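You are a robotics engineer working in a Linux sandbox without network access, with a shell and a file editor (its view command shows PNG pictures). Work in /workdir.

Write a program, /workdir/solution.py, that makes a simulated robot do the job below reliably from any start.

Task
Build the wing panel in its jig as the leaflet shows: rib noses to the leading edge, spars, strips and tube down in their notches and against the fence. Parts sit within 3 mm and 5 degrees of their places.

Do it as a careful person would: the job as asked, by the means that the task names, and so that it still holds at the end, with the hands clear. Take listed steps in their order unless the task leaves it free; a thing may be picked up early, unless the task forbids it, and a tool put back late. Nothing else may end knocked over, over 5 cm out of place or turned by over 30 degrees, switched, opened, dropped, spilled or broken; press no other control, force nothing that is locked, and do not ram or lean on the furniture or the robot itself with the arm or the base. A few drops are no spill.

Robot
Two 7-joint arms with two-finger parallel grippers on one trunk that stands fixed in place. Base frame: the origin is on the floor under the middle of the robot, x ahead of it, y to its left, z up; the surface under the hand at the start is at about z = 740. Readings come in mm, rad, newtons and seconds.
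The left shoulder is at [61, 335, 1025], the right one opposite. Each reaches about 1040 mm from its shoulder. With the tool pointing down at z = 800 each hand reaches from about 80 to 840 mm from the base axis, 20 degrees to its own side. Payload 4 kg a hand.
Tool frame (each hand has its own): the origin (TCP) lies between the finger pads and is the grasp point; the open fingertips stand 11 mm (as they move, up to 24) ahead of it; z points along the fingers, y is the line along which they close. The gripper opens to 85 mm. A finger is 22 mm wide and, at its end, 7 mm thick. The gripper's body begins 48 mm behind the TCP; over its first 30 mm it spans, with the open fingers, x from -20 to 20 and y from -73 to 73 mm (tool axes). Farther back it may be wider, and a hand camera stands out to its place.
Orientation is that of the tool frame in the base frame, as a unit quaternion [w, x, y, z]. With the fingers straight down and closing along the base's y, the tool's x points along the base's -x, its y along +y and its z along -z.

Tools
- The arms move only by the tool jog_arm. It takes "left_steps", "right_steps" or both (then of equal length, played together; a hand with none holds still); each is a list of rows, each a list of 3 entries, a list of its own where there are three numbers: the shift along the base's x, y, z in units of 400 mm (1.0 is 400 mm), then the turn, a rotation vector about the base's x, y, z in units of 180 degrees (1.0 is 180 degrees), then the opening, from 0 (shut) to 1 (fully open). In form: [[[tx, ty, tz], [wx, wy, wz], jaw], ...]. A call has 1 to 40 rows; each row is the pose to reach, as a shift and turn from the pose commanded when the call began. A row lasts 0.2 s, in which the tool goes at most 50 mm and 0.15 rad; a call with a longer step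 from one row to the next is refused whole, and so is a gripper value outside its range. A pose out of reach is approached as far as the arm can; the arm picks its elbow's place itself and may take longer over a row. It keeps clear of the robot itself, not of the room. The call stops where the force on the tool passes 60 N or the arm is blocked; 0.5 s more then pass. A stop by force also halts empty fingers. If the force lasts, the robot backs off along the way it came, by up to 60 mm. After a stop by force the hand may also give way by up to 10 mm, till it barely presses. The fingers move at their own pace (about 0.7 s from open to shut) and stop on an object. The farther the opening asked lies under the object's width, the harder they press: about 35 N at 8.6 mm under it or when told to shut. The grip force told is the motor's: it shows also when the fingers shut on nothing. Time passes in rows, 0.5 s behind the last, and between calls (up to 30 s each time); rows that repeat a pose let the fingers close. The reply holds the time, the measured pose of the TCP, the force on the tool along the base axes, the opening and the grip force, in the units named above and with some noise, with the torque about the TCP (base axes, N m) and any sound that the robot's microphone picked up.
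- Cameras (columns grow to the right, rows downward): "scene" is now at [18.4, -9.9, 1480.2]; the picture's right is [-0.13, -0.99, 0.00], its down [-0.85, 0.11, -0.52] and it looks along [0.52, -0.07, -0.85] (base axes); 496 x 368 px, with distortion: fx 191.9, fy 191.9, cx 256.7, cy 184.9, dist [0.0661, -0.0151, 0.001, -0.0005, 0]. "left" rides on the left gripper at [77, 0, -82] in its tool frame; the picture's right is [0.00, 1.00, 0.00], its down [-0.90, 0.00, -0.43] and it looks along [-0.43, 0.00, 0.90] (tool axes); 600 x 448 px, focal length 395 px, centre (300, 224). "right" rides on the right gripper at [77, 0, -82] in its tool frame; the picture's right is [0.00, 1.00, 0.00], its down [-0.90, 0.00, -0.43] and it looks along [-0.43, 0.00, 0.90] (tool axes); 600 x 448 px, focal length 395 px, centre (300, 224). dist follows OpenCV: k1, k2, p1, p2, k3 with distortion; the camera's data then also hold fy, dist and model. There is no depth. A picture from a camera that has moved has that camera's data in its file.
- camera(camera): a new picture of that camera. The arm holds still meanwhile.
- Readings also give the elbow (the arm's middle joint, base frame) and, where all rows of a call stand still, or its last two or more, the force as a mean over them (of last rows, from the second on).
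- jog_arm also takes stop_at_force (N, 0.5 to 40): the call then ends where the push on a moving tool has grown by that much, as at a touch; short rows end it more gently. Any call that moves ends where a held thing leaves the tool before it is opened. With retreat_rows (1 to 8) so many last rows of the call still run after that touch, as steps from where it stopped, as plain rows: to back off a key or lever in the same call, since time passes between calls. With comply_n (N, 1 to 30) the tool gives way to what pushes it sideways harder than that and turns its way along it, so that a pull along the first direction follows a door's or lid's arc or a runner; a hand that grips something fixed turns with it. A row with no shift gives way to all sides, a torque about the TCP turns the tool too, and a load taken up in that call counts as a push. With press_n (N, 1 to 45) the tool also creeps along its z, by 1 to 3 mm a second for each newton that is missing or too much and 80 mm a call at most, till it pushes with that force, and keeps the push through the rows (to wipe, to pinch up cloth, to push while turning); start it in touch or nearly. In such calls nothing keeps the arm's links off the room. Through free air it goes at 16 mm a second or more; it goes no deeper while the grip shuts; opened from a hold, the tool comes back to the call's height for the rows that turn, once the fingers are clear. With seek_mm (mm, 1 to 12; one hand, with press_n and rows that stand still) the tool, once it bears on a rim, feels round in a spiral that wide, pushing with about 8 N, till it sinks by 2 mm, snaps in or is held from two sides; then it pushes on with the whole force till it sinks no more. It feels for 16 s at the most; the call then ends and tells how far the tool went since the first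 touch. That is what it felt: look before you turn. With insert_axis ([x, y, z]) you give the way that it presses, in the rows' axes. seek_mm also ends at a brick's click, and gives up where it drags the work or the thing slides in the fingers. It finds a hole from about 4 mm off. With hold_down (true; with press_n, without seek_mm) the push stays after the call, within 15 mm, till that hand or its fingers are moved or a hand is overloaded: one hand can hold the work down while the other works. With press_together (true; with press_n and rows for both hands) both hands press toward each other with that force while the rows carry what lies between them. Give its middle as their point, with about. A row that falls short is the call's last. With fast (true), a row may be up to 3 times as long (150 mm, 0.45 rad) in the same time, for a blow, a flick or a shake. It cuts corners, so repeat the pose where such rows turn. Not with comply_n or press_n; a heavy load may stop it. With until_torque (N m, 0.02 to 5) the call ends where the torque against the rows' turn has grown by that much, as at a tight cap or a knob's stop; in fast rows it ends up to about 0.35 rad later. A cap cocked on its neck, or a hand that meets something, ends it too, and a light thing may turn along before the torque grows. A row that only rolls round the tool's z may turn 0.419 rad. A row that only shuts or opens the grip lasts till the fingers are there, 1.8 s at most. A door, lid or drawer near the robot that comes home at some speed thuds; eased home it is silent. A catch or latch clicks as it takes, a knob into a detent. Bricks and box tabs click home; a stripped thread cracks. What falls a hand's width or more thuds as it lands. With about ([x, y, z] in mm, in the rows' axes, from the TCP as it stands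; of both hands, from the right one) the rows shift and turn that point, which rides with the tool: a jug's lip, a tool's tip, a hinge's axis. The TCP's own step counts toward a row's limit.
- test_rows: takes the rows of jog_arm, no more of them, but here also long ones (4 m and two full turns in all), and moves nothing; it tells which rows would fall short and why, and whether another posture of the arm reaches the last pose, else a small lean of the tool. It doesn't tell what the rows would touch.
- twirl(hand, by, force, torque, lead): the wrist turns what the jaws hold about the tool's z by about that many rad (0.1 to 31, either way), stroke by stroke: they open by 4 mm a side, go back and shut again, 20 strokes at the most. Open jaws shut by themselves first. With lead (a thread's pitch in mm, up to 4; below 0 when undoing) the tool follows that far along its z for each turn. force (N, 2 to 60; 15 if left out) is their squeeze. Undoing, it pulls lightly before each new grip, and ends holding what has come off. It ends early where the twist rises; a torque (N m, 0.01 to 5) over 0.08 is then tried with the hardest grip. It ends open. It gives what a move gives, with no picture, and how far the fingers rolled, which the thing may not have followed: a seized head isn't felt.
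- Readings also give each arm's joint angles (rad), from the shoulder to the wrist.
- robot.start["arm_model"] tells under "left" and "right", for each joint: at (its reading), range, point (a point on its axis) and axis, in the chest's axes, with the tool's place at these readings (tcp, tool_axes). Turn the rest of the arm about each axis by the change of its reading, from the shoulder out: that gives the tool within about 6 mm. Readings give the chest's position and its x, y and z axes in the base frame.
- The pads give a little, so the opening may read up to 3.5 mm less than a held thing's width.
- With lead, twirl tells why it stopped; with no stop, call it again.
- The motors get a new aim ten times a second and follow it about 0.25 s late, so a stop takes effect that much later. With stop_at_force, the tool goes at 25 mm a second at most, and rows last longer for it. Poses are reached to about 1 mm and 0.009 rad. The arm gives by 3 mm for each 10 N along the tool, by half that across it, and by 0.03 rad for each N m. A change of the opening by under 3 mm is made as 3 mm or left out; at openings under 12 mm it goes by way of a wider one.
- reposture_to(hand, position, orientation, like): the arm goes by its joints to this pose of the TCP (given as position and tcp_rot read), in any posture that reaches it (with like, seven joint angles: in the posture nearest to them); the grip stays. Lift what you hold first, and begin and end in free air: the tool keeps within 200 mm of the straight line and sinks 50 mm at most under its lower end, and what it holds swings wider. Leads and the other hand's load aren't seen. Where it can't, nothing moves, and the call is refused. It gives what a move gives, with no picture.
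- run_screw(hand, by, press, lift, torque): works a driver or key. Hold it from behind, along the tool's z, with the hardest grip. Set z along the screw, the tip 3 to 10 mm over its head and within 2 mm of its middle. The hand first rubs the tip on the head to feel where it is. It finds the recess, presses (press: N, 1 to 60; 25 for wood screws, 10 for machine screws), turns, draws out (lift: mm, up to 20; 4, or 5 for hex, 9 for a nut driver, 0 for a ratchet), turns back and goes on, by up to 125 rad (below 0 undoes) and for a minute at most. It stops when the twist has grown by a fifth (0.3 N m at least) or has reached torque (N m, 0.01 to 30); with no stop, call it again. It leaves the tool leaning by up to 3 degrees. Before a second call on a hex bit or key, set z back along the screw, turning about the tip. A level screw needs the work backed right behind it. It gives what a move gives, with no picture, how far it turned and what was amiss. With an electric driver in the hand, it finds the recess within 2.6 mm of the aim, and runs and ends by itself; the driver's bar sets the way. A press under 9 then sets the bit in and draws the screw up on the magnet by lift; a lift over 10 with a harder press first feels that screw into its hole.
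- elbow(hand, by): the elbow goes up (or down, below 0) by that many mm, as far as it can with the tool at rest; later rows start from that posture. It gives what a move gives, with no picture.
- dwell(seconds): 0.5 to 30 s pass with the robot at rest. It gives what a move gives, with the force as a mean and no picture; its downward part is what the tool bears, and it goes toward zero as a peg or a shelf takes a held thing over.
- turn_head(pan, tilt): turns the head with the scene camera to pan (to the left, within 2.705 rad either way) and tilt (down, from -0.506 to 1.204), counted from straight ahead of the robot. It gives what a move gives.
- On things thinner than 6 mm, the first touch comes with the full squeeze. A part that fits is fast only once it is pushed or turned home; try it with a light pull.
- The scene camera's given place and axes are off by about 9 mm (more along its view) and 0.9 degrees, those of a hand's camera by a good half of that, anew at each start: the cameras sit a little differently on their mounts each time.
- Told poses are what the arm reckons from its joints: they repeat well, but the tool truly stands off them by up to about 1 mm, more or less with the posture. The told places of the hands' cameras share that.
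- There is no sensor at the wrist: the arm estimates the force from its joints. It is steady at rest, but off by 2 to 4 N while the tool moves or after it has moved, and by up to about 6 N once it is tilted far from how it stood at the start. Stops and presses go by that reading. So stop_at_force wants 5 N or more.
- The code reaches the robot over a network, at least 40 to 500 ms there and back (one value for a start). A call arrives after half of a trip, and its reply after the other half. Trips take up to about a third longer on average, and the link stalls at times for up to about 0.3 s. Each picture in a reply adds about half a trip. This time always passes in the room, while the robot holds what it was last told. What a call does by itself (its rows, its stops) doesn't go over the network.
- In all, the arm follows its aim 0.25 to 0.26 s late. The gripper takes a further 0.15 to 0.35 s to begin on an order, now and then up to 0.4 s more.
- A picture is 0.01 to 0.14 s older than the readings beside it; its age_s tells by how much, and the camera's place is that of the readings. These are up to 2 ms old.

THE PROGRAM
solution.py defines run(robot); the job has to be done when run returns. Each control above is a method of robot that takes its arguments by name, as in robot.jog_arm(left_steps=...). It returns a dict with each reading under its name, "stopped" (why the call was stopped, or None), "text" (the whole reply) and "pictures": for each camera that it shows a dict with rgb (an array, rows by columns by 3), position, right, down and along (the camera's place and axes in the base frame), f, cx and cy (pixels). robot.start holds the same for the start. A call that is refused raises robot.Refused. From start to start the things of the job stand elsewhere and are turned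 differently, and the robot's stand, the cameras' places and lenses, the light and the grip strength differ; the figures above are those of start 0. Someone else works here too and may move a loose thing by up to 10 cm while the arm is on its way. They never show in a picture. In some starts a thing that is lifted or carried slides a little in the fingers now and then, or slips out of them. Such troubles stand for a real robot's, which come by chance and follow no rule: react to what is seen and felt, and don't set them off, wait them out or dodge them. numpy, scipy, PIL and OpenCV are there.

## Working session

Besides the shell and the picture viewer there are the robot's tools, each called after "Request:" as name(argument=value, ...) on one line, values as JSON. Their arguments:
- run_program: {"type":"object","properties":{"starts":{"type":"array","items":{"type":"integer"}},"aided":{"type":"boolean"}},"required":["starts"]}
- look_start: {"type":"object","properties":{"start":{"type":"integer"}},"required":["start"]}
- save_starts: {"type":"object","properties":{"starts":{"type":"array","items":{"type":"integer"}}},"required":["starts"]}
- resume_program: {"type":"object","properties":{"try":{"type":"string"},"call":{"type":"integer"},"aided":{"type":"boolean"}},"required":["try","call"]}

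Start 0 reads:
time: 0.0
left_position: [449.4, 97.0, 1082.9]
left_tcp_rot: [0.0, 0.0, 1.0, 0.0]
left_contact_force: [0.0, 0.0, 0.0]
left_torque: [0.0, 0.0, 0.0]
left_width: 85.1
left_gripper_force: 0.0
left_joint angles: [0.274, 0.372, -0.401, 1.311, 0.143, 1.487, 2.478]
left_elbow: [206.9, 294.9, 1418.1]
right_position: [470.5, -273.4, 1068.7]
right_tcp_rot: [0.001, 0.001, 1.0, -0.001]
right_contact_force: [0.0, 0.0, 0.0]
right_torque: [0.0, 0.0, 0.0]
right_width: 85.1
right_gripper_force: 0.0
right_joint angles: [-0.661, 0.569, -1.36, 1.466, 0.557, 1.546, 2.464]
right_elbow: [228.9, -474.0, 1383.0]
chest position: [0.1, -0.0, 1024.9]
chest axes: [[1.0, 0.0004, 0.0], [-0.0004, 1.0, 0.0], [0.0, 0.0, 1.0]]
head pan, tilt: [-0.131, 1.021]
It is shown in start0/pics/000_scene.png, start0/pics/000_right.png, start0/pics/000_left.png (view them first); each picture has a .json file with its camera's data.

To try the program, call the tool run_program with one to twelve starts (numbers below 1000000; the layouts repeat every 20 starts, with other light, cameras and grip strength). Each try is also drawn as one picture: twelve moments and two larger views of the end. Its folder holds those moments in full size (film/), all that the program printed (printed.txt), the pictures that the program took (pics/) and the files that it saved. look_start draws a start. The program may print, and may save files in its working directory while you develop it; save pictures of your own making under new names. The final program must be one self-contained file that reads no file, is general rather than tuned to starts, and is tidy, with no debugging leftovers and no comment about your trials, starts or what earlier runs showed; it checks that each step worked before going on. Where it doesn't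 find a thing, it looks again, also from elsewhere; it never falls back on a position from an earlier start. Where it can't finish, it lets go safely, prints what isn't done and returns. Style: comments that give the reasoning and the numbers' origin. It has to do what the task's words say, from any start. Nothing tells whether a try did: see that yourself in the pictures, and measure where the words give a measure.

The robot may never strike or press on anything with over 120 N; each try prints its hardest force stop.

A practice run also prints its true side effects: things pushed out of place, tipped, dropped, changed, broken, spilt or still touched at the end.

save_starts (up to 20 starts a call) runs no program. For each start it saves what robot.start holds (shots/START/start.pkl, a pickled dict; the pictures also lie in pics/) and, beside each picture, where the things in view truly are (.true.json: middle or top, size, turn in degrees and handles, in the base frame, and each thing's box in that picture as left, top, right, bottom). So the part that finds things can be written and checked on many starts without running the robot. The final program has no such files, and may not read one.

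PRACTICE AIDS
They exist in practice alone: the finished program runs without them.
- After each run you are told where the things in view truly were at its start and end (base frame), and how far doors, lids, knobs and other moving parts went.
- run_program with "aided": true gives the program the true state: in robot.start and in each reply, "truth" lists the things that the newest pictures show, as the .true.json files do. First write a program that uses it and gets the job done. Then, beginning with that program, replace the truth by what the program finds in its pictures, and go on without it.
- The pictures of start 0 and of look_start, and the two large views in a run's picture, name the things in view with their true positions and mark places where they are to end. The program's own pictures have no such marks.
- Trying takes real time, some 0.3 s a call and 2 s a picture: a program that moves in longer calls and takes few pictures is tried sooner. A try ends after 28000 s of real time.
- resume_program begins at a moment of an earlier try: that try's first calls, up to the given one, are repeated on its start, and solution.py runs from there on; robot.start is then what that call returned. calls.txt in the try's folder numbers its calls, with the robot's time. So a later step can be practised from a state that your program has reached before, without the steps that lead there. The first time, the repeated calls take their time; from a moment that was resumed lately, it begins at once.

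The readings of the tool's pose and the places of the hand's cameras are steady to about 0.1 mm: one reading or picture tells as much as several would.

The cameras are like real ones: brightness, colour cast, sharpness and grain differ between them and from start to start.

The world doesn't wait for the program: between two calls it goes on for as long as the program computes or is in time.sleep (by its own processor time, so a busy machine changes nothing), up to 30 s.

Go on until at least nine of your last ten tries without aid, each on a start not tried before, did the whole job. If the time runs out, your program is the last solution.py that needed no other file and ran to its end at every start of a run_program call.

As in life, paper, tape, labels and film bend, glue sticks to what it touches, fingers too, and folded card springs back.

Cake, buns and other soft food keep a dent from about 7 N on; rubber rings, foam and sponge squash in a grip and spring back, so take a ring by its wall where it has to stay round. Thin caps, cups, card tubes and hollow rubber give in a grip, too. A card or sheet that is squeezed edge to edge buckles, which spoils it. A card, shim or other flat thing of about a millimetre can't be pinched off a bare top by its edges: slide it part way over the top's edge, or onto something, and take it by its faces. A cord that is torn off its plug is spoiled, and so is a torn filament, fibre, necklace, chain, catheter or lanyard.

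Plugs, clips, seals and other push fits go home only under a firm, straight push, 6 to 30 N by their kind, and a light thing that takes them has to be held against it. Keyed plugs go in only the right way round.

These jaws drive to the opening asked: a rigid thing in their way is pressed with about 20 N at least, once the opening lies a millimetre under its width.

```bash
cd /workdir; ls -laR . | head -50; for f in start0/pics/*.json; do echo $f; cat $f; echo; done; nproc; free -g; python3 -V
```

```text
.:
total 16
drwxr-xr-x  4 agent agent 4096 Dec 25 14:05 .
drwxr-xr-x 22 root  root  4096 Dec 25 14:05 ..
drwxr-xr-x  2 agent agent 4096 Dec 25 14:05 pics
drwxr-xr-x  3 agent agent 4096 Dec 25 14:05 start0

./pics:
total 8
drwxr-xr-x 2 agent agent 4096 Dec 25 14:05 .
drwxr-xr-x 4 agent agent 4096 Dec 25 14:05 ..

./start0:
total 12
drwxr-xr-x 3 agent agent 4096 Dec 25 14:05 .
drwxr-xr-x 4 agent agent 4096 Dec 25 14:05 ..
drwxr-xr-x 2 agent agent 4096 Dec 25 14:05 pics

./start0/pics:
total 1096
drwxr-xr-x 2 agent agent   4096 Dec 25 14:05 .
drwxr-xr-x 3 agent agent   4096 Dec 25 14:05 ..
-rw-r--r-- 1 agent agent    191 Jan  1  1970 000_left.json
-rw-r--r-- 1 agent agent 388562 Jan  1  1970 000_left.png
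-rw-r--r-- 1 agent agent    195 Jan  1  1970 000_right.json
-rw-r--r-- 1 agent agent 410718 Jan  1  1970 000_right.png
-rw-r--r-- 1 agent agent    272 Jan  1  1970 000_scene.json
-rw-r--r-- 1 agent agent 296687 Jan  1  1970 000_scene.png
start0/pics/000_left.json
{"position": [371.8, 98.0, 1164.0], "right": [-0.0001, 1.0, -0.0001], "down": [0.9034, 0.0001, 0.4287], "along": [0.4287, -0.0, -0.9034], "f": 394.9, "cx": 300.0, "cy": 224.0, "age_s": 0.047}
start0/pics/000_right.json
{"position": [393.6, -273.0, 1150.6], "right": [0.0018, 1.0, -0.001], "down": [0.9029, -0.0012, 0.4298], "along": [0.4298, -0.0017, -0.9029], "f": 394.9, "cx": 300.0, "cy": 224.0, "age_s": 0.046}
start0/pics/000_scene.json
{"position": [18.4, -9.9, 1480.2], "right": [-0.1306, -0.9914, 0.0], "down": [-0.8454, 0.1114, -0.5224], "along": [0.5179, -0.0682, -0.8527], "f": 191.9, "cx": 256.7, "cy": 184.9, "fy": 191.9, "dist": [0.0661, -0.0151, 0.001, -0.0005, 0], "model": "radial", "age_s": 0.02}
2
               total        used        free      shared  buff/cache   available
Mem:               3           0           3           0           0           3
Swap:              0           0           0
Python 3.13.15
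```

View /workdir/start0/pics/000_scene.png

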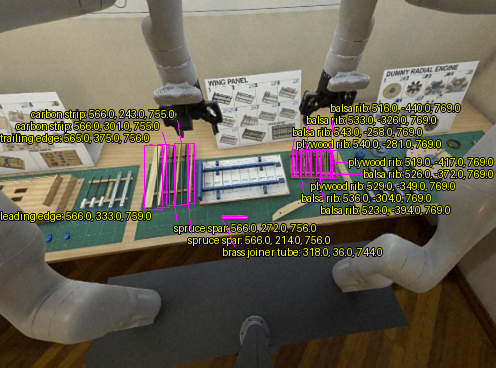

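View /workdir/start0/pics/000_right.png

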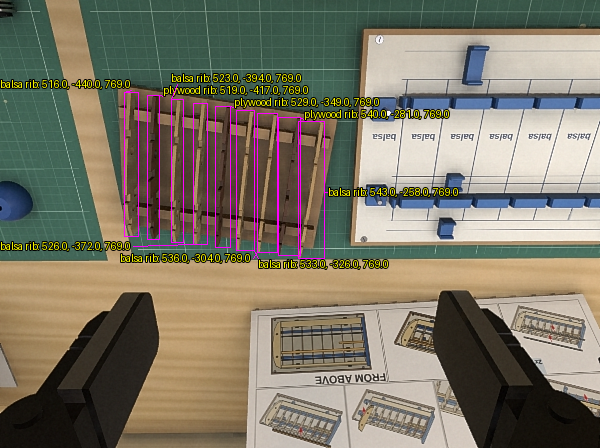

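View /workdir/start0/pics/000_left.png

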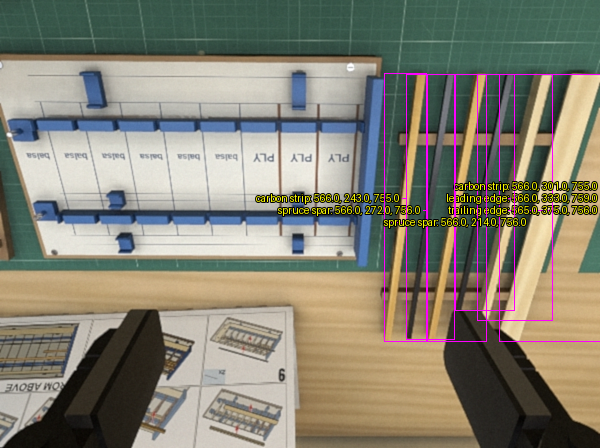

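Request:
save_starts(starts=[0,1,2,3,4,5,6,7,8,9,10,11,12,13,14,15,16,17,18,19])

```text
shots/0: start.pkl, pics/000_scene.true.json, pics/000_right.true.json, pics/000_left.true.json
shots/1: start.pkl, pics/000_scene.true.json, pics/000_right.true.json, pics/000_left.true.json
shots/2: start.pkl, pics/000_scene.true.json, pics/000_right.true.json, pics/000_left.true.json
shots/3: start.pkl, pics/000_scene.true.json, pics/000_right.true.json, pics/000_left.true.json
shots/4: start.pkl, pics/000_scene.true.json, pics/000_right.true.json, pics/000_left.true.json
shots/5: start.pkl, pics/000_scene.true.json, pics/000_right.true.json, pics/000_left.true.json
shots/6: start.pkl, pics/000_scene.true.json, pics/000_right.true.json, pics/000_left.true.json
shots/7: start.pkl, pics/000_scene.true.json, pics/000_right.true.json, pics/000_left.true.json
shots/8: start.pkl, pics/000_scene.true.json, pics/000_right.true.json, pics/000_left.true.json
shots/9: start.pkl, pics/000_scene.true.json, pics/000_right.true.json, pics/000_left.true.json
shots/10: start.pkl, pics/000_scene.true.json, pics/000_right.true.json, pics/000_left.true.json
shots/11: start.pkl, pics/000_scene.true.json, pics/000_right.true.json, pics/000_left.true.json
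shots/12: start.pkl, pics/000_scene.true.json, pics/000_right.true.json, pics/000_left.true.json
shots/13: start.pkl, pics/000_scene.true.json, pics/000_right.true.json, pics/000_left.true.json
shots/14: start.pkl, pics/000_scene.true.json, pics/000_right.true.json, pics/000_left.true.json
shots/15: start.pkl, pics/000_scene.true.json, pics/000_right.true.json, pics/000_left.true.json
shots/16: start.pkl, pics/000_scene.true.json, pics/000_right.true.json, pics/000_left.true.json
shots/17: start.pkl, pics/000_scene.true.json, pics/000_right.true.json, pics/000_left.true.json
shots/18: start.pkl, pics/000_scene.true.json, pics/000_right.true.json, pics/000_left.true.json
shots/19: start.pkl, pics/000_scene.true.json, pics/000_right.true.json, pics/000_left.true.json
```

Request:
look_start(start=1)

```text
time: 0.0
left_position: [528.3, 125.4, 1019.9]
left_tcp_rot: [-0.001, -0.001, 1.0, 0.0]
left_contact_force: [0.0, 0.0, 0.0]
left_torque: [0.0, 0.0, 0.0]
left_width: 85.2
left_gripper_force: 0.0
left_joint angles: [0.063, 0.583, -0.632, 1.253, 0.335, 1.408, 2.475]
left_elbow: [288.0, 322.0, 1377.9]
right_position: [523.6, -345.2, 1018.8]
right_tcp_rot: [0.0, 0.0, 1.0, 0.0]
right_contact_force: [0.0, 0.0, 0.0]
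right_torque: [0.0, 0.0, 0.0]
right_width: 85.2
right_gripper_force: 0.0
right_joint angles: [-0.698, 0.684, -1.23, 1.426, 0.641, 1.473, 2.625]
right_elbow: [254.0, -505.0, 1354.9]
chest position: [0.0, -0.0, 1025.0]
chest axes: [[1.0, 0.0004, 0.0], [-0.0004, 1.0, 0.0], [0.0, 0.0, 1.0]]
head pan, tilt: [-0.122, 1.148]
pictures: runs/002_start1/pics/000_scene.png, runs/002_start1/pics/000_right.png, runs/002_start1/pics/000_left.png
```

```bash
cd /workdir; ls -R shots/0 runs; cat shots/0/pics/000_scene.true.json; echo; python3 -c "
import pickle
d=pickle.load(open('shots/0/start.pkl','rb'))
for k,v in d.items():
    if k=='pictures':
        for c,p in v.items(): print(c,{a:(b.shape if hasattr(b,'shape') and a=='rgb' else b) for a,b in p.items()})
    else: print(k,v)
"
```

```text
runs:
002_start1

runs/002_start1:
pics

runs/002_start1/pics:
000_left.json
000_left.png
000_right.json
000_right.png
000_scene.json
000_scene.png

shots/0:
pics
start.pkl

shots/0/pics:
000_left.json
000_left.png
000_left.true.json
000_right.json
000_right.png
000_right.true.json
000_scene.json
000_scene.png
000_scene.true.json
{"time_s": 0.0, "things": [{"name": "plywood rib", "centre": [519.0, -417.0, 769.0], "size": [3.0, 150.0, 27.0], "yaw": -99.0, "tilt": 0, "foot_top_z": [756.0, 783.0], "box": [325, 150, 332, 178]}, {"name": "plywood rib", "centre": [540.0, -281.0, 769.0], "size": [3.0, 150.0, 27.0], "yaw": -99.0, "tilt": 0, "foot_top_z": [756.0, 783.0], "box": [296, 150, 300, 177]}, {"name": "plywood rib", "centre": [529.0, -349.0, 769.0], "size": [3.0, 150.0, 27.0], "yaw": -99.0, "tilt": 0, "foot_top_z": [756.0, 783.0], "box": [310, 150, 316, 177]}, {"name": "balsa rib", "centre": [543.0, -258.0, 769.0], "size": [3.0, 150.0, 27.0], "yaw": -99.0, "tilt": 0, "foot_top_z": [756.0, 783.0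], "box": [292, 149, 296, 177]}, {"name": "balsa rib", "centre": [536.0, -304.0, 769.0], "size": [3.0, 150.0, 27.0], "yaw": -99.0, "tilt": 0, "foot_top_z": [756.0, 783.0], "box": [301, 150, 306, 177]}, {"name": "balsa rib", "centre": [533.0, -326.0, 769.0], "size": [3.0, 150.0, 27.0], "yaw": -99.0, "tilt": 0, "foot_top_z": [756.0, 783.0], "box": [306, 150, 311, 177]}, {"name": "balsa rib", "centre": [526.0, -372.0, 769.0], "size": [3.0, 150.0, 27.0], "yaw": -99.0, "tilt": 0, "foot_top_z": [756.0, 783.0], "box": [316, 150, 321, 177]}, {"name": "balsa rib", "centre": [523.0, -394.0, 769.0], "size": [3.0, 150.0, 27.0], "yaw": -99.0, "tilt": 0, "foot_top_z": [756.0, 783.0], "box": [320, 150, 327, 178]}, {"name": "balsa rib", "centre": [516.0, -440.0, 769.0], "size": [3.0, 150.0, 27.0], "yaw": -99.0, "tilt": 0, "foot_top_z": [756.0, 783.0], "box": [330, 150, 337, 178]}, {"name": "trailing edge", "centre": [565.0, 375.0, 756.0], "size": [330.0, 25.0, 9.0], "yaw": 0.0, "tilt": 0, "foot_top_z": [752.0, 761.0], "box": [144, 145, 162, 209]}, {"name": "leading edge", "centre": [566.0, 333.0, 759.0], "size": [330.0, 12.0, 14.0], "yaw": 0.0, "tilt": 0, "foot_top_z": [752.0, 766.0], "box": [157, 144, 169, 207]}, {"name": "carbon strip", "centre": [566.0, 301.0, 755.0], "size": [330.0, 6.0, 6.0], "yaw": 0.0, "tilt": 0, "foot_top_z": [752.0, 758.0], "box": [166, 145, 175, 205]}, {"name": "spruce spar", "centre": [566.0, 272.0, 756.0], "size": [330.0, 8.0, 8.0], "yaw": 0.0, "tilt": 0, "foot_top_z": [752.0, 760.0], "box": [174, 143, 181, 205]}, {"name": "carbon strip", "centre": [566.0, 243.0, 755.0], "size": [330.0, 6.0, 6.0], "yaw": 0.0, "tilt": 0, "foot_top_z": [752.0, 758.0], "box": [181, 143, 187, 204]}, {"name": "spruce spar", "centre": [566.0, 214.0, 756.0], "size": [330.0, 8.0, 8.0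], "yaw": 0.0, "tilt": 0, "foot_top_z": [752.0, 760.0], "box": [188, 143, 194, 203]}, {"name": "brass joiner tube", "centre": [318.0, 36.0, 744.0], "size": [100.0, 8.0, 8.0], "yaw": 83.0, "tilt": 0, "foot_top_z": [740.0, 748.0], "box": [222, 216, 247, 218]}]}
stopped None
text time: 0.0
left_position: [449.4, 97.0, 1082.9]
left_tcp_rot: [0.0, 0.0, 1.0, 0.0]
left_contact_force: [0.0, 0.0, 0.0]
left_torque: [0.0, 0.0, 0.0]
left_width: 85.1
left_gripper_force: 0.0
left_joint angles: [0.274, 0.372, -0.401, 1.311, 0.143, 1.487, 2.478]
left_elbow: [206.9, 294.9, 1418.1]
right_position: [470.5, -273.4, 1068.7]
right_tcp_rot: [0.001, 0.001, 1.0, -0.001]
right_contact_force: [0.0, 0.0, 0.0]
right_torque: [0.0, 0.0, 0.0]
right_width: 85.1
right_gripper_force: 0.0
right_joint angles: [-0.661, 0.569, -1.36, 1.466, 0.557, 1.546, 2.464]
right_elbow: [228.9, -474.0, 1383.0]
chest position: [0.1, -0.0, 1024.9]
chest axes: [[1.0, 0.0004, 0.0], [-0.0004, 1.0, 0.0], [0.0, 0.0, 1.0]]
head pan, tilt: [-0.131, 1.021]
time 0.0
left_position [449.4, 97.0, 1082.9]
left_tcp_rot [0.0, 0.0, 1.0, 0.0]
left_contact_force [0.0, 0.0, 0.0]
left_torque [0.0, 0.0, 0.0]
left_width 85.1
left_gripper_force 0.0
left_joint angles [0.274, 0.372, -0.401, 1.311, 0.143, 1.487, 2.478]
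left_elbow [206.9, 294.9, 1418.1]
right_position [470.5, -273.4, 1068.7]
right_tcp_rot [0.001, 0.001, 1.0, -0.001]
right_contact_force [0.0, 0.0, 0.0]
right_torque [0.0, 0.0, 0.0]
right_width 85.1
right_gripper_force 0.0
right_joint angles [-0.661, 0.569, -1.36, 1.466, 0.557, 1.546, 2.464]
right_elbow [228.9, -474.0, 1383.0]
chest position [0.1, -0.0, 1024.9]
chest axes [[1.0, 0.0004, 0.0], [-0.0004, 1.0, 0.0], [0.0, 0.0, 1.0]]
head pan, tilt [-0.131, 1.021]
scene {'position': array([  18.4,   -9.9, 1480.2]), 'right': array([-0.1306, -0.9914,  0.    ]), 'down': array([-0.8454,  0.1114, -0.5224]), 'along': array([ 0.5179, -0.0682, -0.8527]), 'f': 191.9, 'cx': 256.7, 'cy': 184.9, 'fy': 191.9, 'dist': array([ 0.0661, -0.0151,  0.001 , -0.0005,  0.    ]), 'model': 'radial', 'age_s': 0.02, 'rgb': (368, 496, 3)}
right {'position': array([ 393.6, -273. , 1150.6]), 'right': array([ 0.0018,  1.    , -0.001 ]), 'down': array([ 0.9029, -0.0012,  0.4298]), 'along': array([ 0.4298, -0.0017, -0.9029]), 'f': 394.9, 'cx': 300.0, 'cy': 224.0, 'age_s': 0.046, 'rgb': (448, 600, 3)}
left {'position': array([ 371.8,   98. , 1164. ]), 'right': array([-1.e-04,  1.e+00, -1.e-04]), 'down': array([9.034e-01, 1.000e-04, 4.287e-01]), 'along': array([ 0.4287, -0.    , -0.9034]), 'f': 394.9, 'cx': 300.0, 'cy': 224.0, 'age_s': 0.047, 'rgb': (448, 600, 3)}
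arm_model {'left': {'at': [0.27454, 0.37263, -0.40212, 1.31022, 0.14347, 1.4872, 2.47749], 'range': [[-3.05433, 3.05433], [-2.19911, 2.19911], [-3.05433, 3.05433], [0.03491, 2.53073], [-3.05433, 3.05433], [-2.04204, 2.04204], [-3.05433, 3.05433]], 'point': [[60.0, 330.0, -128.4], [61.5, 335.2, 0.0], [136.9, 320.6, 195.9], [206.8, 294.8, 392.8], [366.6, 161.8, 376.3], [449.6, 96.6, 367.4], [449.5, 96.5, 200.0]], 'axis': [[0.0, 0.0, -1.0], [0.2711, 0.9626, 0.0], [0.3504, -0.0987, 0.9314], [0.6003, 0.787, -0.1425], [0.785, -0.6139, -0.0836], [0.616, 0.7877, 0.0], [-0.0001, 0.0, -1.0]], 'slides': [False, False, False, False, False, False, False], 'tcp': [449.5, 96.5, 57.9], 'tool_axes': [[-1.0, -0.0004, 0.0001], [-0.0004, 1.0, 0.0], [-0.0001, 0.0, -1.0]]}, 'right': {'at': [-0.66183, 0.56915, -1.36031, 1.4666, 0.55659, 1.54619, 2.46423], 'range': [[-3.05433, 3.05433], [-2.19911, 2.19911], [-3.05433, 3.05433], [0.03491, 2.53073], [-3.05433, 3.05433], [-2.04204, 2.04204], [-3.05433, 3.05433]], 'point': [[60.0, -330.0, -128.4], [56.7, -334.2, 0.0], [142.2, -408.9, 177.2], [228.3, -474.3, 357.8], [387.6, -339.8, 356.0], [470.1, -273.4, 353.5], [470.2, -273.4, 186.0]], 'axis': [[0.0, 0.0, 1.0], [0.6146, 0.7889, 0.0], [-0.4251, 0.3312, -0.8424], [-0.5214, 0.6711, 0.527], [-0.78, -0.6252, 0.0245], [-0.6255, 0.7803, -0.0014], [-0.001, 0.0009, 1.0]], 'slides': [False, False, False, False, False, False, False], 'tcp': [470.3, -273.5, 44.0], 'tool_axes': [[-1.0, 0.0016, -0.001], [0.0016, 1.0, -0.0009], [0.001, -0.0009, -1.0]]}}
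```

View /workdir/runs/002_start1/pics/000_scene.png

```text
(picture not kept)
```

```bash
cd /workdir; mkdir -p v; python3 -c "
import cv2,numpy as np
ims=[cv2.imread(f'shots/{s}/pics/000_scene.png')[40:280] for s in range(20)]
for k in range(2):
    rows=[np.hstack(ims[10*k+2*r:10*k+2*r+2]) for r in range(5)]
    cv2.imwrite(f'v/sc{k}.png',cv2.resize(np.vstack(rows),None,fx=1.4,fy=1.4,interpolation=cv2.INTER_CUBIC))
"
python3 -c "
import json
for s in range(20):
    t=json.load(open(f'/workdir/shots/{s}/pics/000_scene.true.json'))['things']
    print(s,len(t))
    r=sorted([x for x in t if 'rib' in x['name']],key=lambda x:-x['centre'][1])
    print('  ribs',''.join(x['name'][0] for x in r),r[0]['centre'],r[-1]['centre'],set(x['yaw'] for x in r),set(tuple(x['size']) for x in r))
    r=sorted([x for x in t if 'rib' not in x['name']],key=lambda x:x['centre'][1])
    print('  ',[(x['name'][:4],x['centre'][:2],x['yaw']) for x in r])
"
```

```text
0 16
  ribs bpbbpbbpb [543.0, -258.0, 769.0] [516.0, -440.0, 769.0] {-99.0} {(3.0, 150.0, 27.0)}
   [('bras', [318.0, 36.0], 83.0), ('spru', [566.0, 214.0], 0.0), ('carb', [566.0, 243.0], 0.0), ('spru', [566.0, 272.0], 0.0), ('carb', [566.0, 301.0], 0.0), ('lead', [566.0, 333.0], 0.0), ('trai', [565.0, 375.0], 0.0)]
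1 16
  ribs bpbbpbbpb [386.0, -295.0, 769.0] [380.0, -479.0, 769.0] {-92.0} {(3.0, 150.0, 27.0)}
   [('bras', [318.0, 89.0], 133.0), ('spru', [433.0, 208.0], -5.0), ('carb', [436.0, 237.0], -5.0), ('spru', [438.0, 266.0], -5.0), ('carb', [441.0, 294.0], -5.0), ('lead', [443.0, 326.0], -5.0), ('trai', [447.0, 368.0], -5.0)]
2 16
  ribs bpbbpbbpb [542.0, -141.0, 769.0] [543.0, -325.0, 769.0] {-90.0} {(3.0, 150.0, 27.0)}
   [('bras', [408.0, 120.0], -113.0), ('spru', [586.0, 321.0], -2.0), ('carb', [587.0, 350.0], -2.0), ('spru', [589.0, 379.0], -2.0), ('carb', [590.0, 408.0], -2.0), ('lead', [565.0, 432.0], 178.0), ('trai', [593.0, 482.0], -2.0)]
3 16
  ribs bpbbpbbpb [546.0, -388.0, 769.0] [496.0, -565.0, 769.0] {-106.0} {(3.0, 150.0, 27.0)}
   [('bras', [355.0, 67.0], -66.0), ('spru', [506.0, 148.0], 2.0), ('carb', [505.0, 177.0], 2.0), ('spru', [504.0, 205.0], 2.0), ('carb', [503.0, 234.0], 2.0), ('lead', [502.0, 266.0], 2.0), ('trai', [501.0, 308.0], 2.0)]
4 16
  ribs bpbbpbbpb [406.0, -243.0, 769.0] [449.0, -421.0, 769.0] {-76.0} {(3.0, 150.0, 27.0)}
   [('bras', [288.0, 131.0], 15.0), ('spru', [405.0, 257.0], 1.0), ('carb', [405.0, 286.0], 1.0), ('spru', [404.0, 315.0], 1.0), ('carb', [404.0, 344.0], 1.0), ('lead', [403.0, 376.0], 1.0), ('trai', [402.0, 418.0], 1.0)]
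5 16
  ribs bpbbpbbpb [408.0, -161.0, 769.0] [405.0, -345.0, 769.0] {-91.0} {(3.0, 150.0, 27.0)}
   [('bras', [319.0, 174.0], -27.0), ('spru', [520.0, 336.0], 14.0), ('carb', [513.0, 364.0], 14.0), ('spru', [506.0, 392.0], 14.0), ('carb', [499.0, 420.0], 14.0), ('lead', [491.0, 451.0], 14.0), ('trai', [480.0, 492.0], 14.0)]
6 16
  ribs bpbbpbbpb [737.0, -407.0, 769.0] [652.0, -570.0, 769.0] {-117.0} {(3.0, 150.0, 27.0)}
   [('bras', [485.0, -60.0], 118.0), ('spru', [625.0, 143.0], -1.0), ('carb', [625.0, 172.0], -1.0), ('spru', [625.0, 201.0], -1.0), ('carb', [626.0, 230.0], -1.0), ('lead', [626.0, 262.0], -1.0), ('trai', [627.0, 304.0], -1.0)]
7 16
  ribs bpbbpbbpb [614.0, -232.0, 769.0] [593.0, -415.0, 769.0] {-96.0} {(3.0, 150.0, 27.0)}
   [('bras', [459.0, 190.0], -78.0), ('spru', [620.0, 277.0], -2.0), ('carb', [621.0, 306.0], -2.0), ('spru', [622.0, 335.0], -2.0), ('carb', [624.0, 364.0], -2.0), ('lead', [625.0, 396.0], -2.0), ('trai', [627.0, 438.0], -2.0)]
8 16
  ribs bpbbpbbpb [472.0, -301.0, 769.0] [507.0, -482.0, 769.0] {-79.0} {(3.0, 150.0, 27.0)}
   [('bras', [308.0, 148.0], 22.0), ('spru', [451.0, 250.0], -3.0), ('carb', [452.0, 278.0], -3.0), ('spru', [454.0, 307.0], -3.0), ('carb', [456.0, 336.0], -3.0), ('lead', [458.0, 368.0], -3.0), ('trai', [460.0, 410.0], -3.0)]
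9 16
  ribs bpbbpbbpb [532.0, -382.0, 769.0] [491.0, -561.0, 769.0] {-103.0} {(3.0, 150.0, 27.0)}
   [('bras', [415.0, -22.0], 146.0), ('spru', [575.0, 139.0], -9.0), ('carb', [580.0, 168.0], -9.0), ('spru', [584.0, 197.0], -9.0), ('carb', [589.0, 225.0], -9.0), ('lead', [594.0, 257.0], -9.0), ('trai', [601.0, 298.0], -9.0)]
10 16
  ribs bpbbpbbpb [576.0, -315.0, 769.0] [577.0, -499.0, 769.0] {-90.0} {(3.0, 150.0, 27.0)}
   [('bras', [480.0, 30.0], 46.0), ('spru', [585.0, 191.0], -3.0), ('carb', [586.0, 220.0], -3.0), ('spru', [588.0, 249.0], -3.0), ('carb', [589.0, 278.0], -3.0), ('lead', [591.0, 310.0], -3.0), ('trai', [592.0, 352.0], -3.0)]
11 16
  ribs bpbbpbbpb [571.0, -289.0, 769.0] [646.0, -457.0, 769.0] {-66.0} {(3.0, 150.0, 27.0)}
   [('bras', [447.0, -86.0], 117.0), ('spru', [574.0, 244.0], 0.0), ('carb', [574.0, 273.0], 0.0), ('spru', [574.0, 302.0], 0.0), ('carb', [575.0, 331.0], 0.0), ('lead', [575.0, 363.0], 0.0), ('trai', [575.0, 405.0], 0.0)]
12 16
  ribs bpbbpbbpb [532.0, -263.0, 769.0] [484.0, -441.0, 769.0] {-105.0} {(3.0, 150.0, 27.0)}
   [('bras', [309.0, 139.0], 35.0), ('spru', [452.0, 299.0], 5.0), ('carb', [450.0, 328.0], 5.0), ('spru', [448.0, 357.0], 5.0), ('carb', [445.0, 386.0], 5.0), ('lead', [443.0, 417.0], 5.0), ('trai', [439.0, 459.0], 5.0)]
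13 16
  ribs bpbbpbbpb [661.0, -203.0, 769.0] [674.0, -387.0, 769.0] {-86.0} {(3.0, 150.0, 27.0)}
   [('bras', [417.0, 106.0], -25.0), ('spru', [584.0, 276.0], 5.0), ('carb', [581.0, 305.0], 5.0), ('spru', [579.0, 334.0], 5.0), ('carb', [576.0, 363.0], 5.0), ('lead', [573.0, 395.0], 5.0), ('trai', [570.0, 437.0], 5.0)]
14 16
  ribs bpbbpbbpb [512.0, -389.0, 769.0] [508.0, -573.0, 769.0] {-91.0} {(3.0, 150.0, 27.0)}
   [('bras', [278.0, -14.0], -98.0), ('spru', [471.0, 152.0], 6.0), ('carb', [468.0, 181.0], 6.0), ('spru', [465.0, 210.0], 6.0), ('carb', [462.0, 239.0], 6.0), ('lead', [458.0, 271.0], 6.0), ('trai', [453.0, 313.0], 6.0)]
15 16
  ribs bpbbpbbpb [686.0, -294.0, 769.0] [662.0, -476.0, 769.0] {-98.0} {(3.0, 150.0, 27.0)}
   [('bras', [476.0, 113.0], 131.0), ('spru', [726.0, 244.0], 12.0), ('carb', [720.0, 273.0], 12.0), ('spru', [714.0, 301.0], 12.0), ('carb', [709.0, 330.0], 12.0), ('lead', [702.0, 361.0], 12.0), ('trai', [693.0, 402.0], 12.0)]
16 16
  ribs bpbbpbbpb [645.0, -301.0, 769.0] [642.0, -485.0, 769.0] {-91.0} {(3.0, 150.0, 27.0)}
   [('bras', [478.0, 187.0], -91.0), ('spru', [622.0, 266.0], -3.0), ('carb', [624.0, 295.0], -3.0), ('spru', [625.0, 324.0], -3.0), ('carb', [627.0, 353.0], -3.0), ('lead', [629.0, 385.0], -3.0), ('trai', [631.0, 427.0], -3.0)]
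17 16
  ribs bpbbpbbpb [612.0, -217.0, 769.0] [629.0, -400.0, 769.0] {-85.0} {(3.0, 150.0, 27.0)}
   [('bras', [366.0, 89.0], 44.0), ('spru', [516.0, 266.0], 1.0), ('carb', [516.0, 295.0], 1.0), ('spru', [515.0, 324.0], 1.0), ('carb', [514.0, 353.0], 1.0), ('lead', [513.0, 385.0], 1.0), ('trai', [512.0, 427.0], 1.0)]
18 16
  ribs bpbbpbbpb [696.0, -224.0, 769.0] [652.0, -402.0, 769.0] {-104.0} {(3.0, 150.0, 27.0)}
   [('bras', [468.0, 94.0], -111.0), ('spru', [684.0, 276.0], -5.0), ('carb', [687.0, 305.0], -5.0), ('spru', [689.0, 334.0], -5.0), ('carb', [692.0, 363.0], -5.0), ('lead', [695.0, 395.0], -5.0), ('trai', [698.0, 436.0], -5.0)]
19 16
  ribs bpbbpbbpb [565.0, -306.0, 769.0] [598.0, -487.0, 769.0] {-80.0} {(3.0, 150.0, 27.0)}
   [('bras', [465.0, 30.0], -77.0), ('spru', [579.0, 190.0], -13.0), ('carb', [585.0, 219.0], -13.0), ('spru', [591.0, 247.0], -13.0), ('carb', [598.0, 275.0], -13.0), ('lead', [605.0, 306.0], -13.0), ('trai', [614.0, 347.0], -13.0)]
```

View /workdir/v/sc0.png

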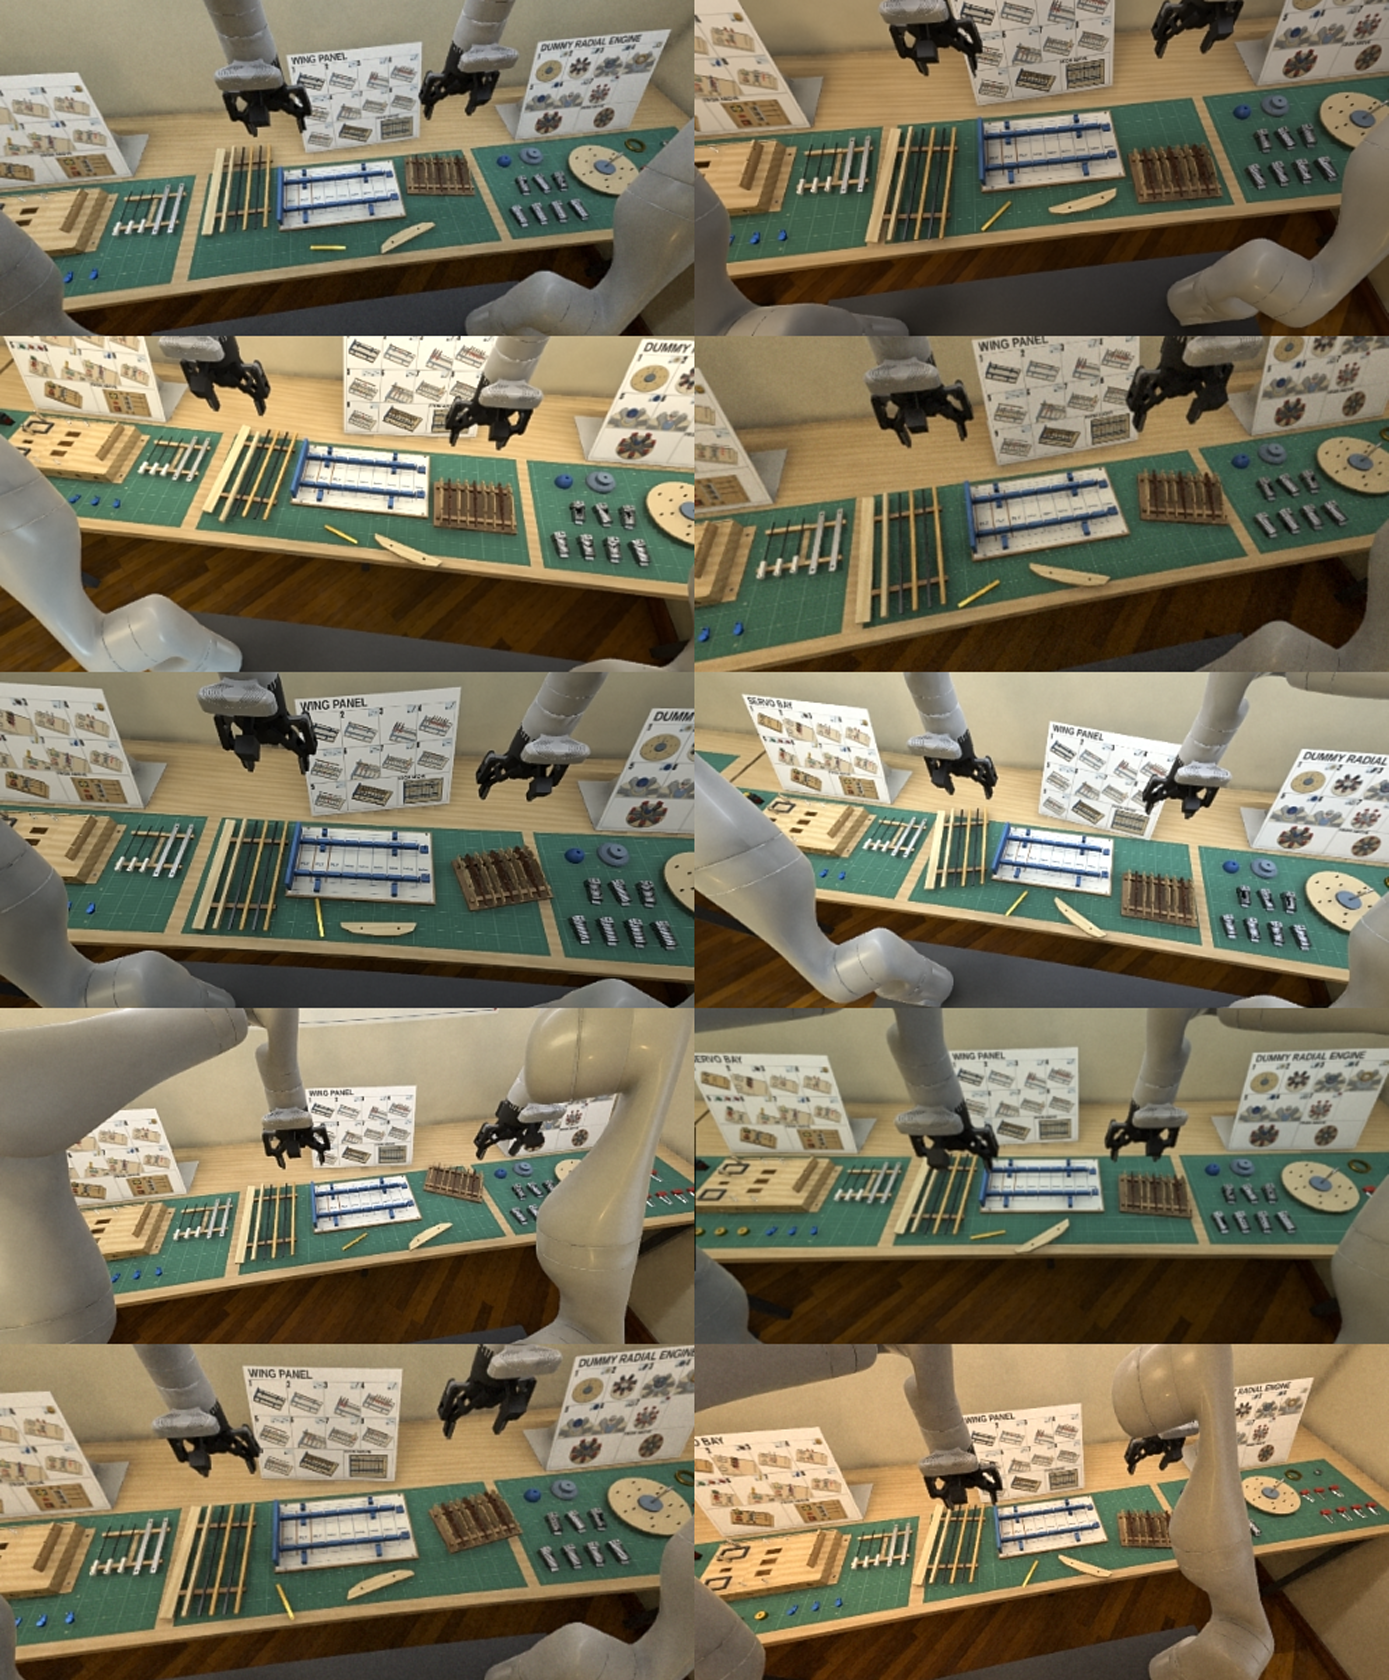

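```bash
cd /workdir; cat > lib0.py <<'EOF'
import numpy as np, cv2, pickle
from scipy.spatial.transform import Rotation as Rot
DOWN=np.array([[-1,0,0],[0,1,0],[0,0,-1.]])
def Rz(d): return Rot.from_euler('z',d,degrees=True).as_matrix()
def Ry(d): return Rot.from_euler('y',d,degrees=True).as_matrix()
def Rx(d): return Rot.from_euler('x',d,degrees=True).as_matrix()
CAMP=np.array([77,0,-82.])
class B:
    def __init__(s,robot):
        s.r=robot; s.last=robot.start; s.jaw={'left':1.,'right':1.}; s.n=0
    def pose(s,h):
        q=s.last[h+'_tcp_rot']
        return np.array(s.last[h+'_position'],float),Rot.from_quat([q[1],q[2],q[3],q[0]]).as_matrix()
    def move(s,h,p,R=None,jaw=None,step=40,**kw):
        p0,R0=s.pose(h)
        if R is None: R=R0
        if jaw is not None: s.jaw[h]=jaw
        d=np.array(p)-p0; w=Rot.from_matrix(R@R0.T).as_rotvec()
        n=int(max(1,np.ceil(np.linalg.norm(d)/step),np.ceil(np.linalg.norm(w)/.13)))
        rows=[[list(d*k/n/400),list(w*k/n/np.pi),s.jaw[h]] for k in range(1,n+1)]
        s.last=s.r.jog_arm(**{h+'_steps':rows},**kw)
        p1,R1=s.pose(h)
        print('move',h,np.round(p,1),'err',np.round(p1-p,1),np.round(np.degrees(Rot.from_matrix(R1@R.T).as_rotvec()),2),s.last['stopped'],list(s.last.get('pictures',{})),s.last['time'])
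        return s.last
    def cam_at(s,h,c,R):
        return s.move(h,np.array(c)-R@CAMP,R)
    def shot(s,h,name=None):
        r=s.r.camera(camera=h); p=r['pictures'][h]
        pickle.dump(p,open(f'shot_{name or s.n}.pkl','wb')); s.n+=1
        return p
EOF
cat lib0.py > solution.py; cat >> solution.py <<'EOF'
def run(robot):
    b=B(robot)
    b.move('left',[400,350,1050],DOWN)
    R=Ry(-40)@DOWN
    b.cam_at('right',[430,-130,1040],R); print(b.last['text']); b.shot('right','all')
    for z,x in ((1060,620),(960,590),(880,570)):
        for y in (-270,-170,-70,30):
            b.cam_at('right',[x,y,z],Ry(-42)@DOWN); b.shot('right',f'L{z}_{y}')
    b.move('right',[520,-80,950],DOWN); b.shot('right','jig')
EOF
```

```text
(no output)
```

Request:
run_program(starts=[0], aided=true)

```text
start 0: the program ran to its end; ended at 26 s after 29 calls; force stops 0; side effects: none; picture: runs/003_start0/film.png
truly, at the start (base frame, mm): plywood rib middle [519.0, -417.0, 769.0], turned -99.0 degrees; plywood rib middle [540.0, -281.0, 769.0], turned -99.0 degrees; plywood rib middle [529.0, -349.0, 769.0], turned -99.0 degrees; balsa rib middle [543.0, -258.0, 769.0], turned -99.0 degrees; balsa rib middle [536.0, -304.0, 769.0], turned -99.0 degrees; balsa rib middle [533.0, -326.0, 769.0], turned -99.0 degrees; balsa rib middle [526.0, -372.0, 769.0], turned -99.0 degrees; balsa rib middle [523.0, -394.0, 769.0], turned -99.0 degrees; balsa rib middle [516.0, -440.0, 769.0], turned -99.0 degrees; trailing edge middle [565.0, 375.0, 756.0], turned 0.0 degrees; leading edge middle [566.0, 333.0, 759.0], turned 0.0 degrees; carbon strip middle [566.0, 301.0, 755.0], turned 0.0 degrees; spruce spar middle [566.0, 272.0, 756.0], turned 0.0 degrees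; carbon strip middle [566.0, 243.0, 755.0], turned 0.0 degrees; spruce spar middle [566.0, 214.0, 756.0], turned 0.0 degrees; brass joiner tube middle [318.0, 36.0, 744.0], turned 83.0 degrees
truly, at the end (base frame, mm): plywood rib middle [519.0, -417.0, 769.0], turned -99.0 degrees; plywood rib middle [540.0, -281.0, 769.0], turned -99.0 degrees; plywood rib middle [529.0, -349.0, 769.0], turned -99.0 degrees; balsa rib middle [543.0, -258.0, 769.0], turned -99.0 degrees; balsa rib middle [536.0, -304.0, 769.0], turned -99.0 degrees; balsa rib middle [533.0, -326.0, 769.0], turned -99.0 degrees; balsa rib middle [526.0, -372.0, 769.0], turned -99.0 degrees; balsa rib middle [523.0, -394.0, 769.0], turned -99.0 degrees; balsa rib middle [516.0, -440.0, 769.0], turned -99.0 degrees; trailing edge middle [565.0, 375.0, 756.0], turned 0.0 degrees; leading edge middle [566.0, 333.0, 759.0], turned 0.0 degrees; carbon strip middle [566.0, 301.0, 755.0], turned 0.0 degrees; spruce spar middle [566.0, 272.0, 756.0], turned 0.0 degrees; carbon strip middle [566.0, 243.0, 755.0], turned 0.0 degrees; spruce spar middle [566.0, 214.0, 756.0], turned 0.0 degrees; brass joiner tube middle [318.0, 36.0, 744.0], turned 83.0 degrees
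move left [ 400  350 1050] err [ 0.  -0.9  0.1] [-0.11 -0.11  0.  ] None [] 2.4
move right [ 541.7 -130.  1026.7] err [-0.6  0.3  0. ] [-0.29  0.27  0.14] None [] 4.2
time: 4.2
left_position: [400.0, 349.0, 1050.1]
left_tcp_rot: [0.0, 0.0, 1.0, 0.0]
left_contact_force: [-0.7, -0.3, 0.6]
left_torque: [-0.12, -0.22, 0.3]
left_width: 85.1
left_gripper_force: 0.0
left_joint angles: [-0.81, 0.162, -0.867, 1.731, 0.129, 1.307, 3.056]
left_elbow: [98.0, 381.0, 1441.1]
right_position: [541.1, -129.7, 1026.7]
right_tcp_rot: [0.34, -0.002, 0.941, -0.002]
right_contact_force: [0.7, -0.9, 1.8]
right_torque: [0.02, 0.21, -0.18]
right_width: 85.1
right_gripper_force: 0.0
right_joint angles: [-0.112, 0.332, -0.925, 1.925, 1.141, 0.777, 1.66]
right_elbow: [190.1, -352.9, 1423.9]
right joints allow a turn about the tool's z of: [4.887, -1.571]
chest position: [0.1, -0.0, 1024.9]
chest axes: [[1.0, 0.0, 0.0], [0.0, 1.0, 0.0], [0.0, 0.0, 1.0]]
head pan, tilt: [-0.131, 1.021]
move right [ 732.1 -270.  1050.6] err [ 0.5  0.  -0.2] [ 0.21 -0.09  0.08] None [] 6.1
move right [ 732.1 -170.  1050.6] err [-0.7 -0.4  0.2] [-0.02 -0.2  -0.26] None [] 7.4
move right [ 732.1  -70.  1050.6] err [0.6 0.1 0.3] [ 0.08  0.06 -0.21] None [] 8.7
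move right [ 732.1   30.  1050.6] err [ 0.2  0.2 -0.4] [0.02 0.06 0.25] None [] 10.2
move right [ 702.1 -270.   950.6] err [-0.9 -0.4  1. ] [-0.02 -0.2   0.36] None [] 12.5
move right [ 702.1 -170.   950.6] err [ 1.  -0.2 -1.5] [-0.09 -0.09 -0.4 ] None [] 13.7
move right [702.1 -70.  950.6] err [0.2 0.  0.2] [-0.2  -0.09 -0.44] None [] 15.0
move right [702.1  30.  950.6] err [-0.4 -0.5  0.7] [0.07 0.42 0.15] None [] 16.2
move right [ 682.1 -270.   870.6] err [0.1 1.7 0. ] [ 0.2  -0.31  0.44] None [] 18.4
move right [ 682.1 -170.   870.6] err [ 0.4 -0.8 -0.1] [ 0.12  0.16 -0.32] None [] 19.7
move right [682.1 -70.  870.6] err [-0.3 -0.8 -0.4] [-0.21 -0.09 -0.08] None [] 20.9
move right [682.1  30.  870.6] err [ 0.5 -0.4  1.1] [ 0.07 -0.09  0.15] None [] 22.9
move right [520 -80 950] err [-0.7  0.8 -1. ] [0.11 0.11 0.23] None [] 25.5
```

```bash
cd /workdir; ls runs/003_start0 runs/003_start0/*/ | head -80; cat runs/003_start0/calls.txt | head -10; python3 -c "
import pickle,cv2,numpy as np
def L(n): return cv2.rotate(pickle.load(open(f'runs/003_start0/shot_{n}.pkl','rb'))['rgb'][:,:,::-1].copy(),cv2.ROTATE_180)
cv2.imwrite('v/a.png',cv2.resize(L('all'),None,fx=2.5,fy=2.5,interpolation=cv2.INTER_CUBIC))
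cv2.imwrite('v/b.png',np.vstack([np.hstack([L(f'L{z}_{y}') for y in (30,-70,-170,-270)]) for z in (1060,960,880)]))
"
```

```text
runs/003_start0:
calls.txt
film
film.png
pics
printed.txt
shot_L1060_-170.pkl
shot_L1060_-270.pkl
shot_L1060_-70.pkl
shot_L1060_30.pkl
shot_L880_-170.pkl
shot_L880_-270.pkl
shot_L880_-70.pkl
shot_L880_30.pkl
shot_L960_-170.pkl
shot_L960_-270.pkl
shot_L960_-70.pkl
shot_L960_30.pkl
shot_all.pkl
shot_jig.pkl
solution.py

runs/003_start0/film/:
00_0s.png
01_0s.png
02_6s.png
03_6s.png
04_12s.png
05_12s.png
06_18s.png
07_18s.png
08_26s.png
09_26s.png
10_26s.png
11_26s.png

runs/003_start0/pics/:
000_left.json
000_left.png
000_right.json
000_right.png
000_scene.json
000_scene.png
003_right.json
003_right.png
006_right.json
006_right.png
008_right.json
008_right.png
010_right.json
010_right.png
012_right.json
012_right.png
015_right.json
015_right.png
017_right.json
017_right.png
019_right.json
019_right.png
021_right.json
021_right.png
024_right.json
024_right.png
026_right.json
026_right.png
028_right.json
028_right.png
030_right.json
030_right.png
033_right.json
033_right.png
1 2.4 s jog_arm
2 4.2 s jog_arm
3 4.3 s camera
4 6.1 s jog_arm
5 6.1 s camera
6 7.4 s jog_arm
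7 7.5 s camera
8 8.7 s jog_arm
9 8.7 s camera
10 10.2 s jog_arm
```

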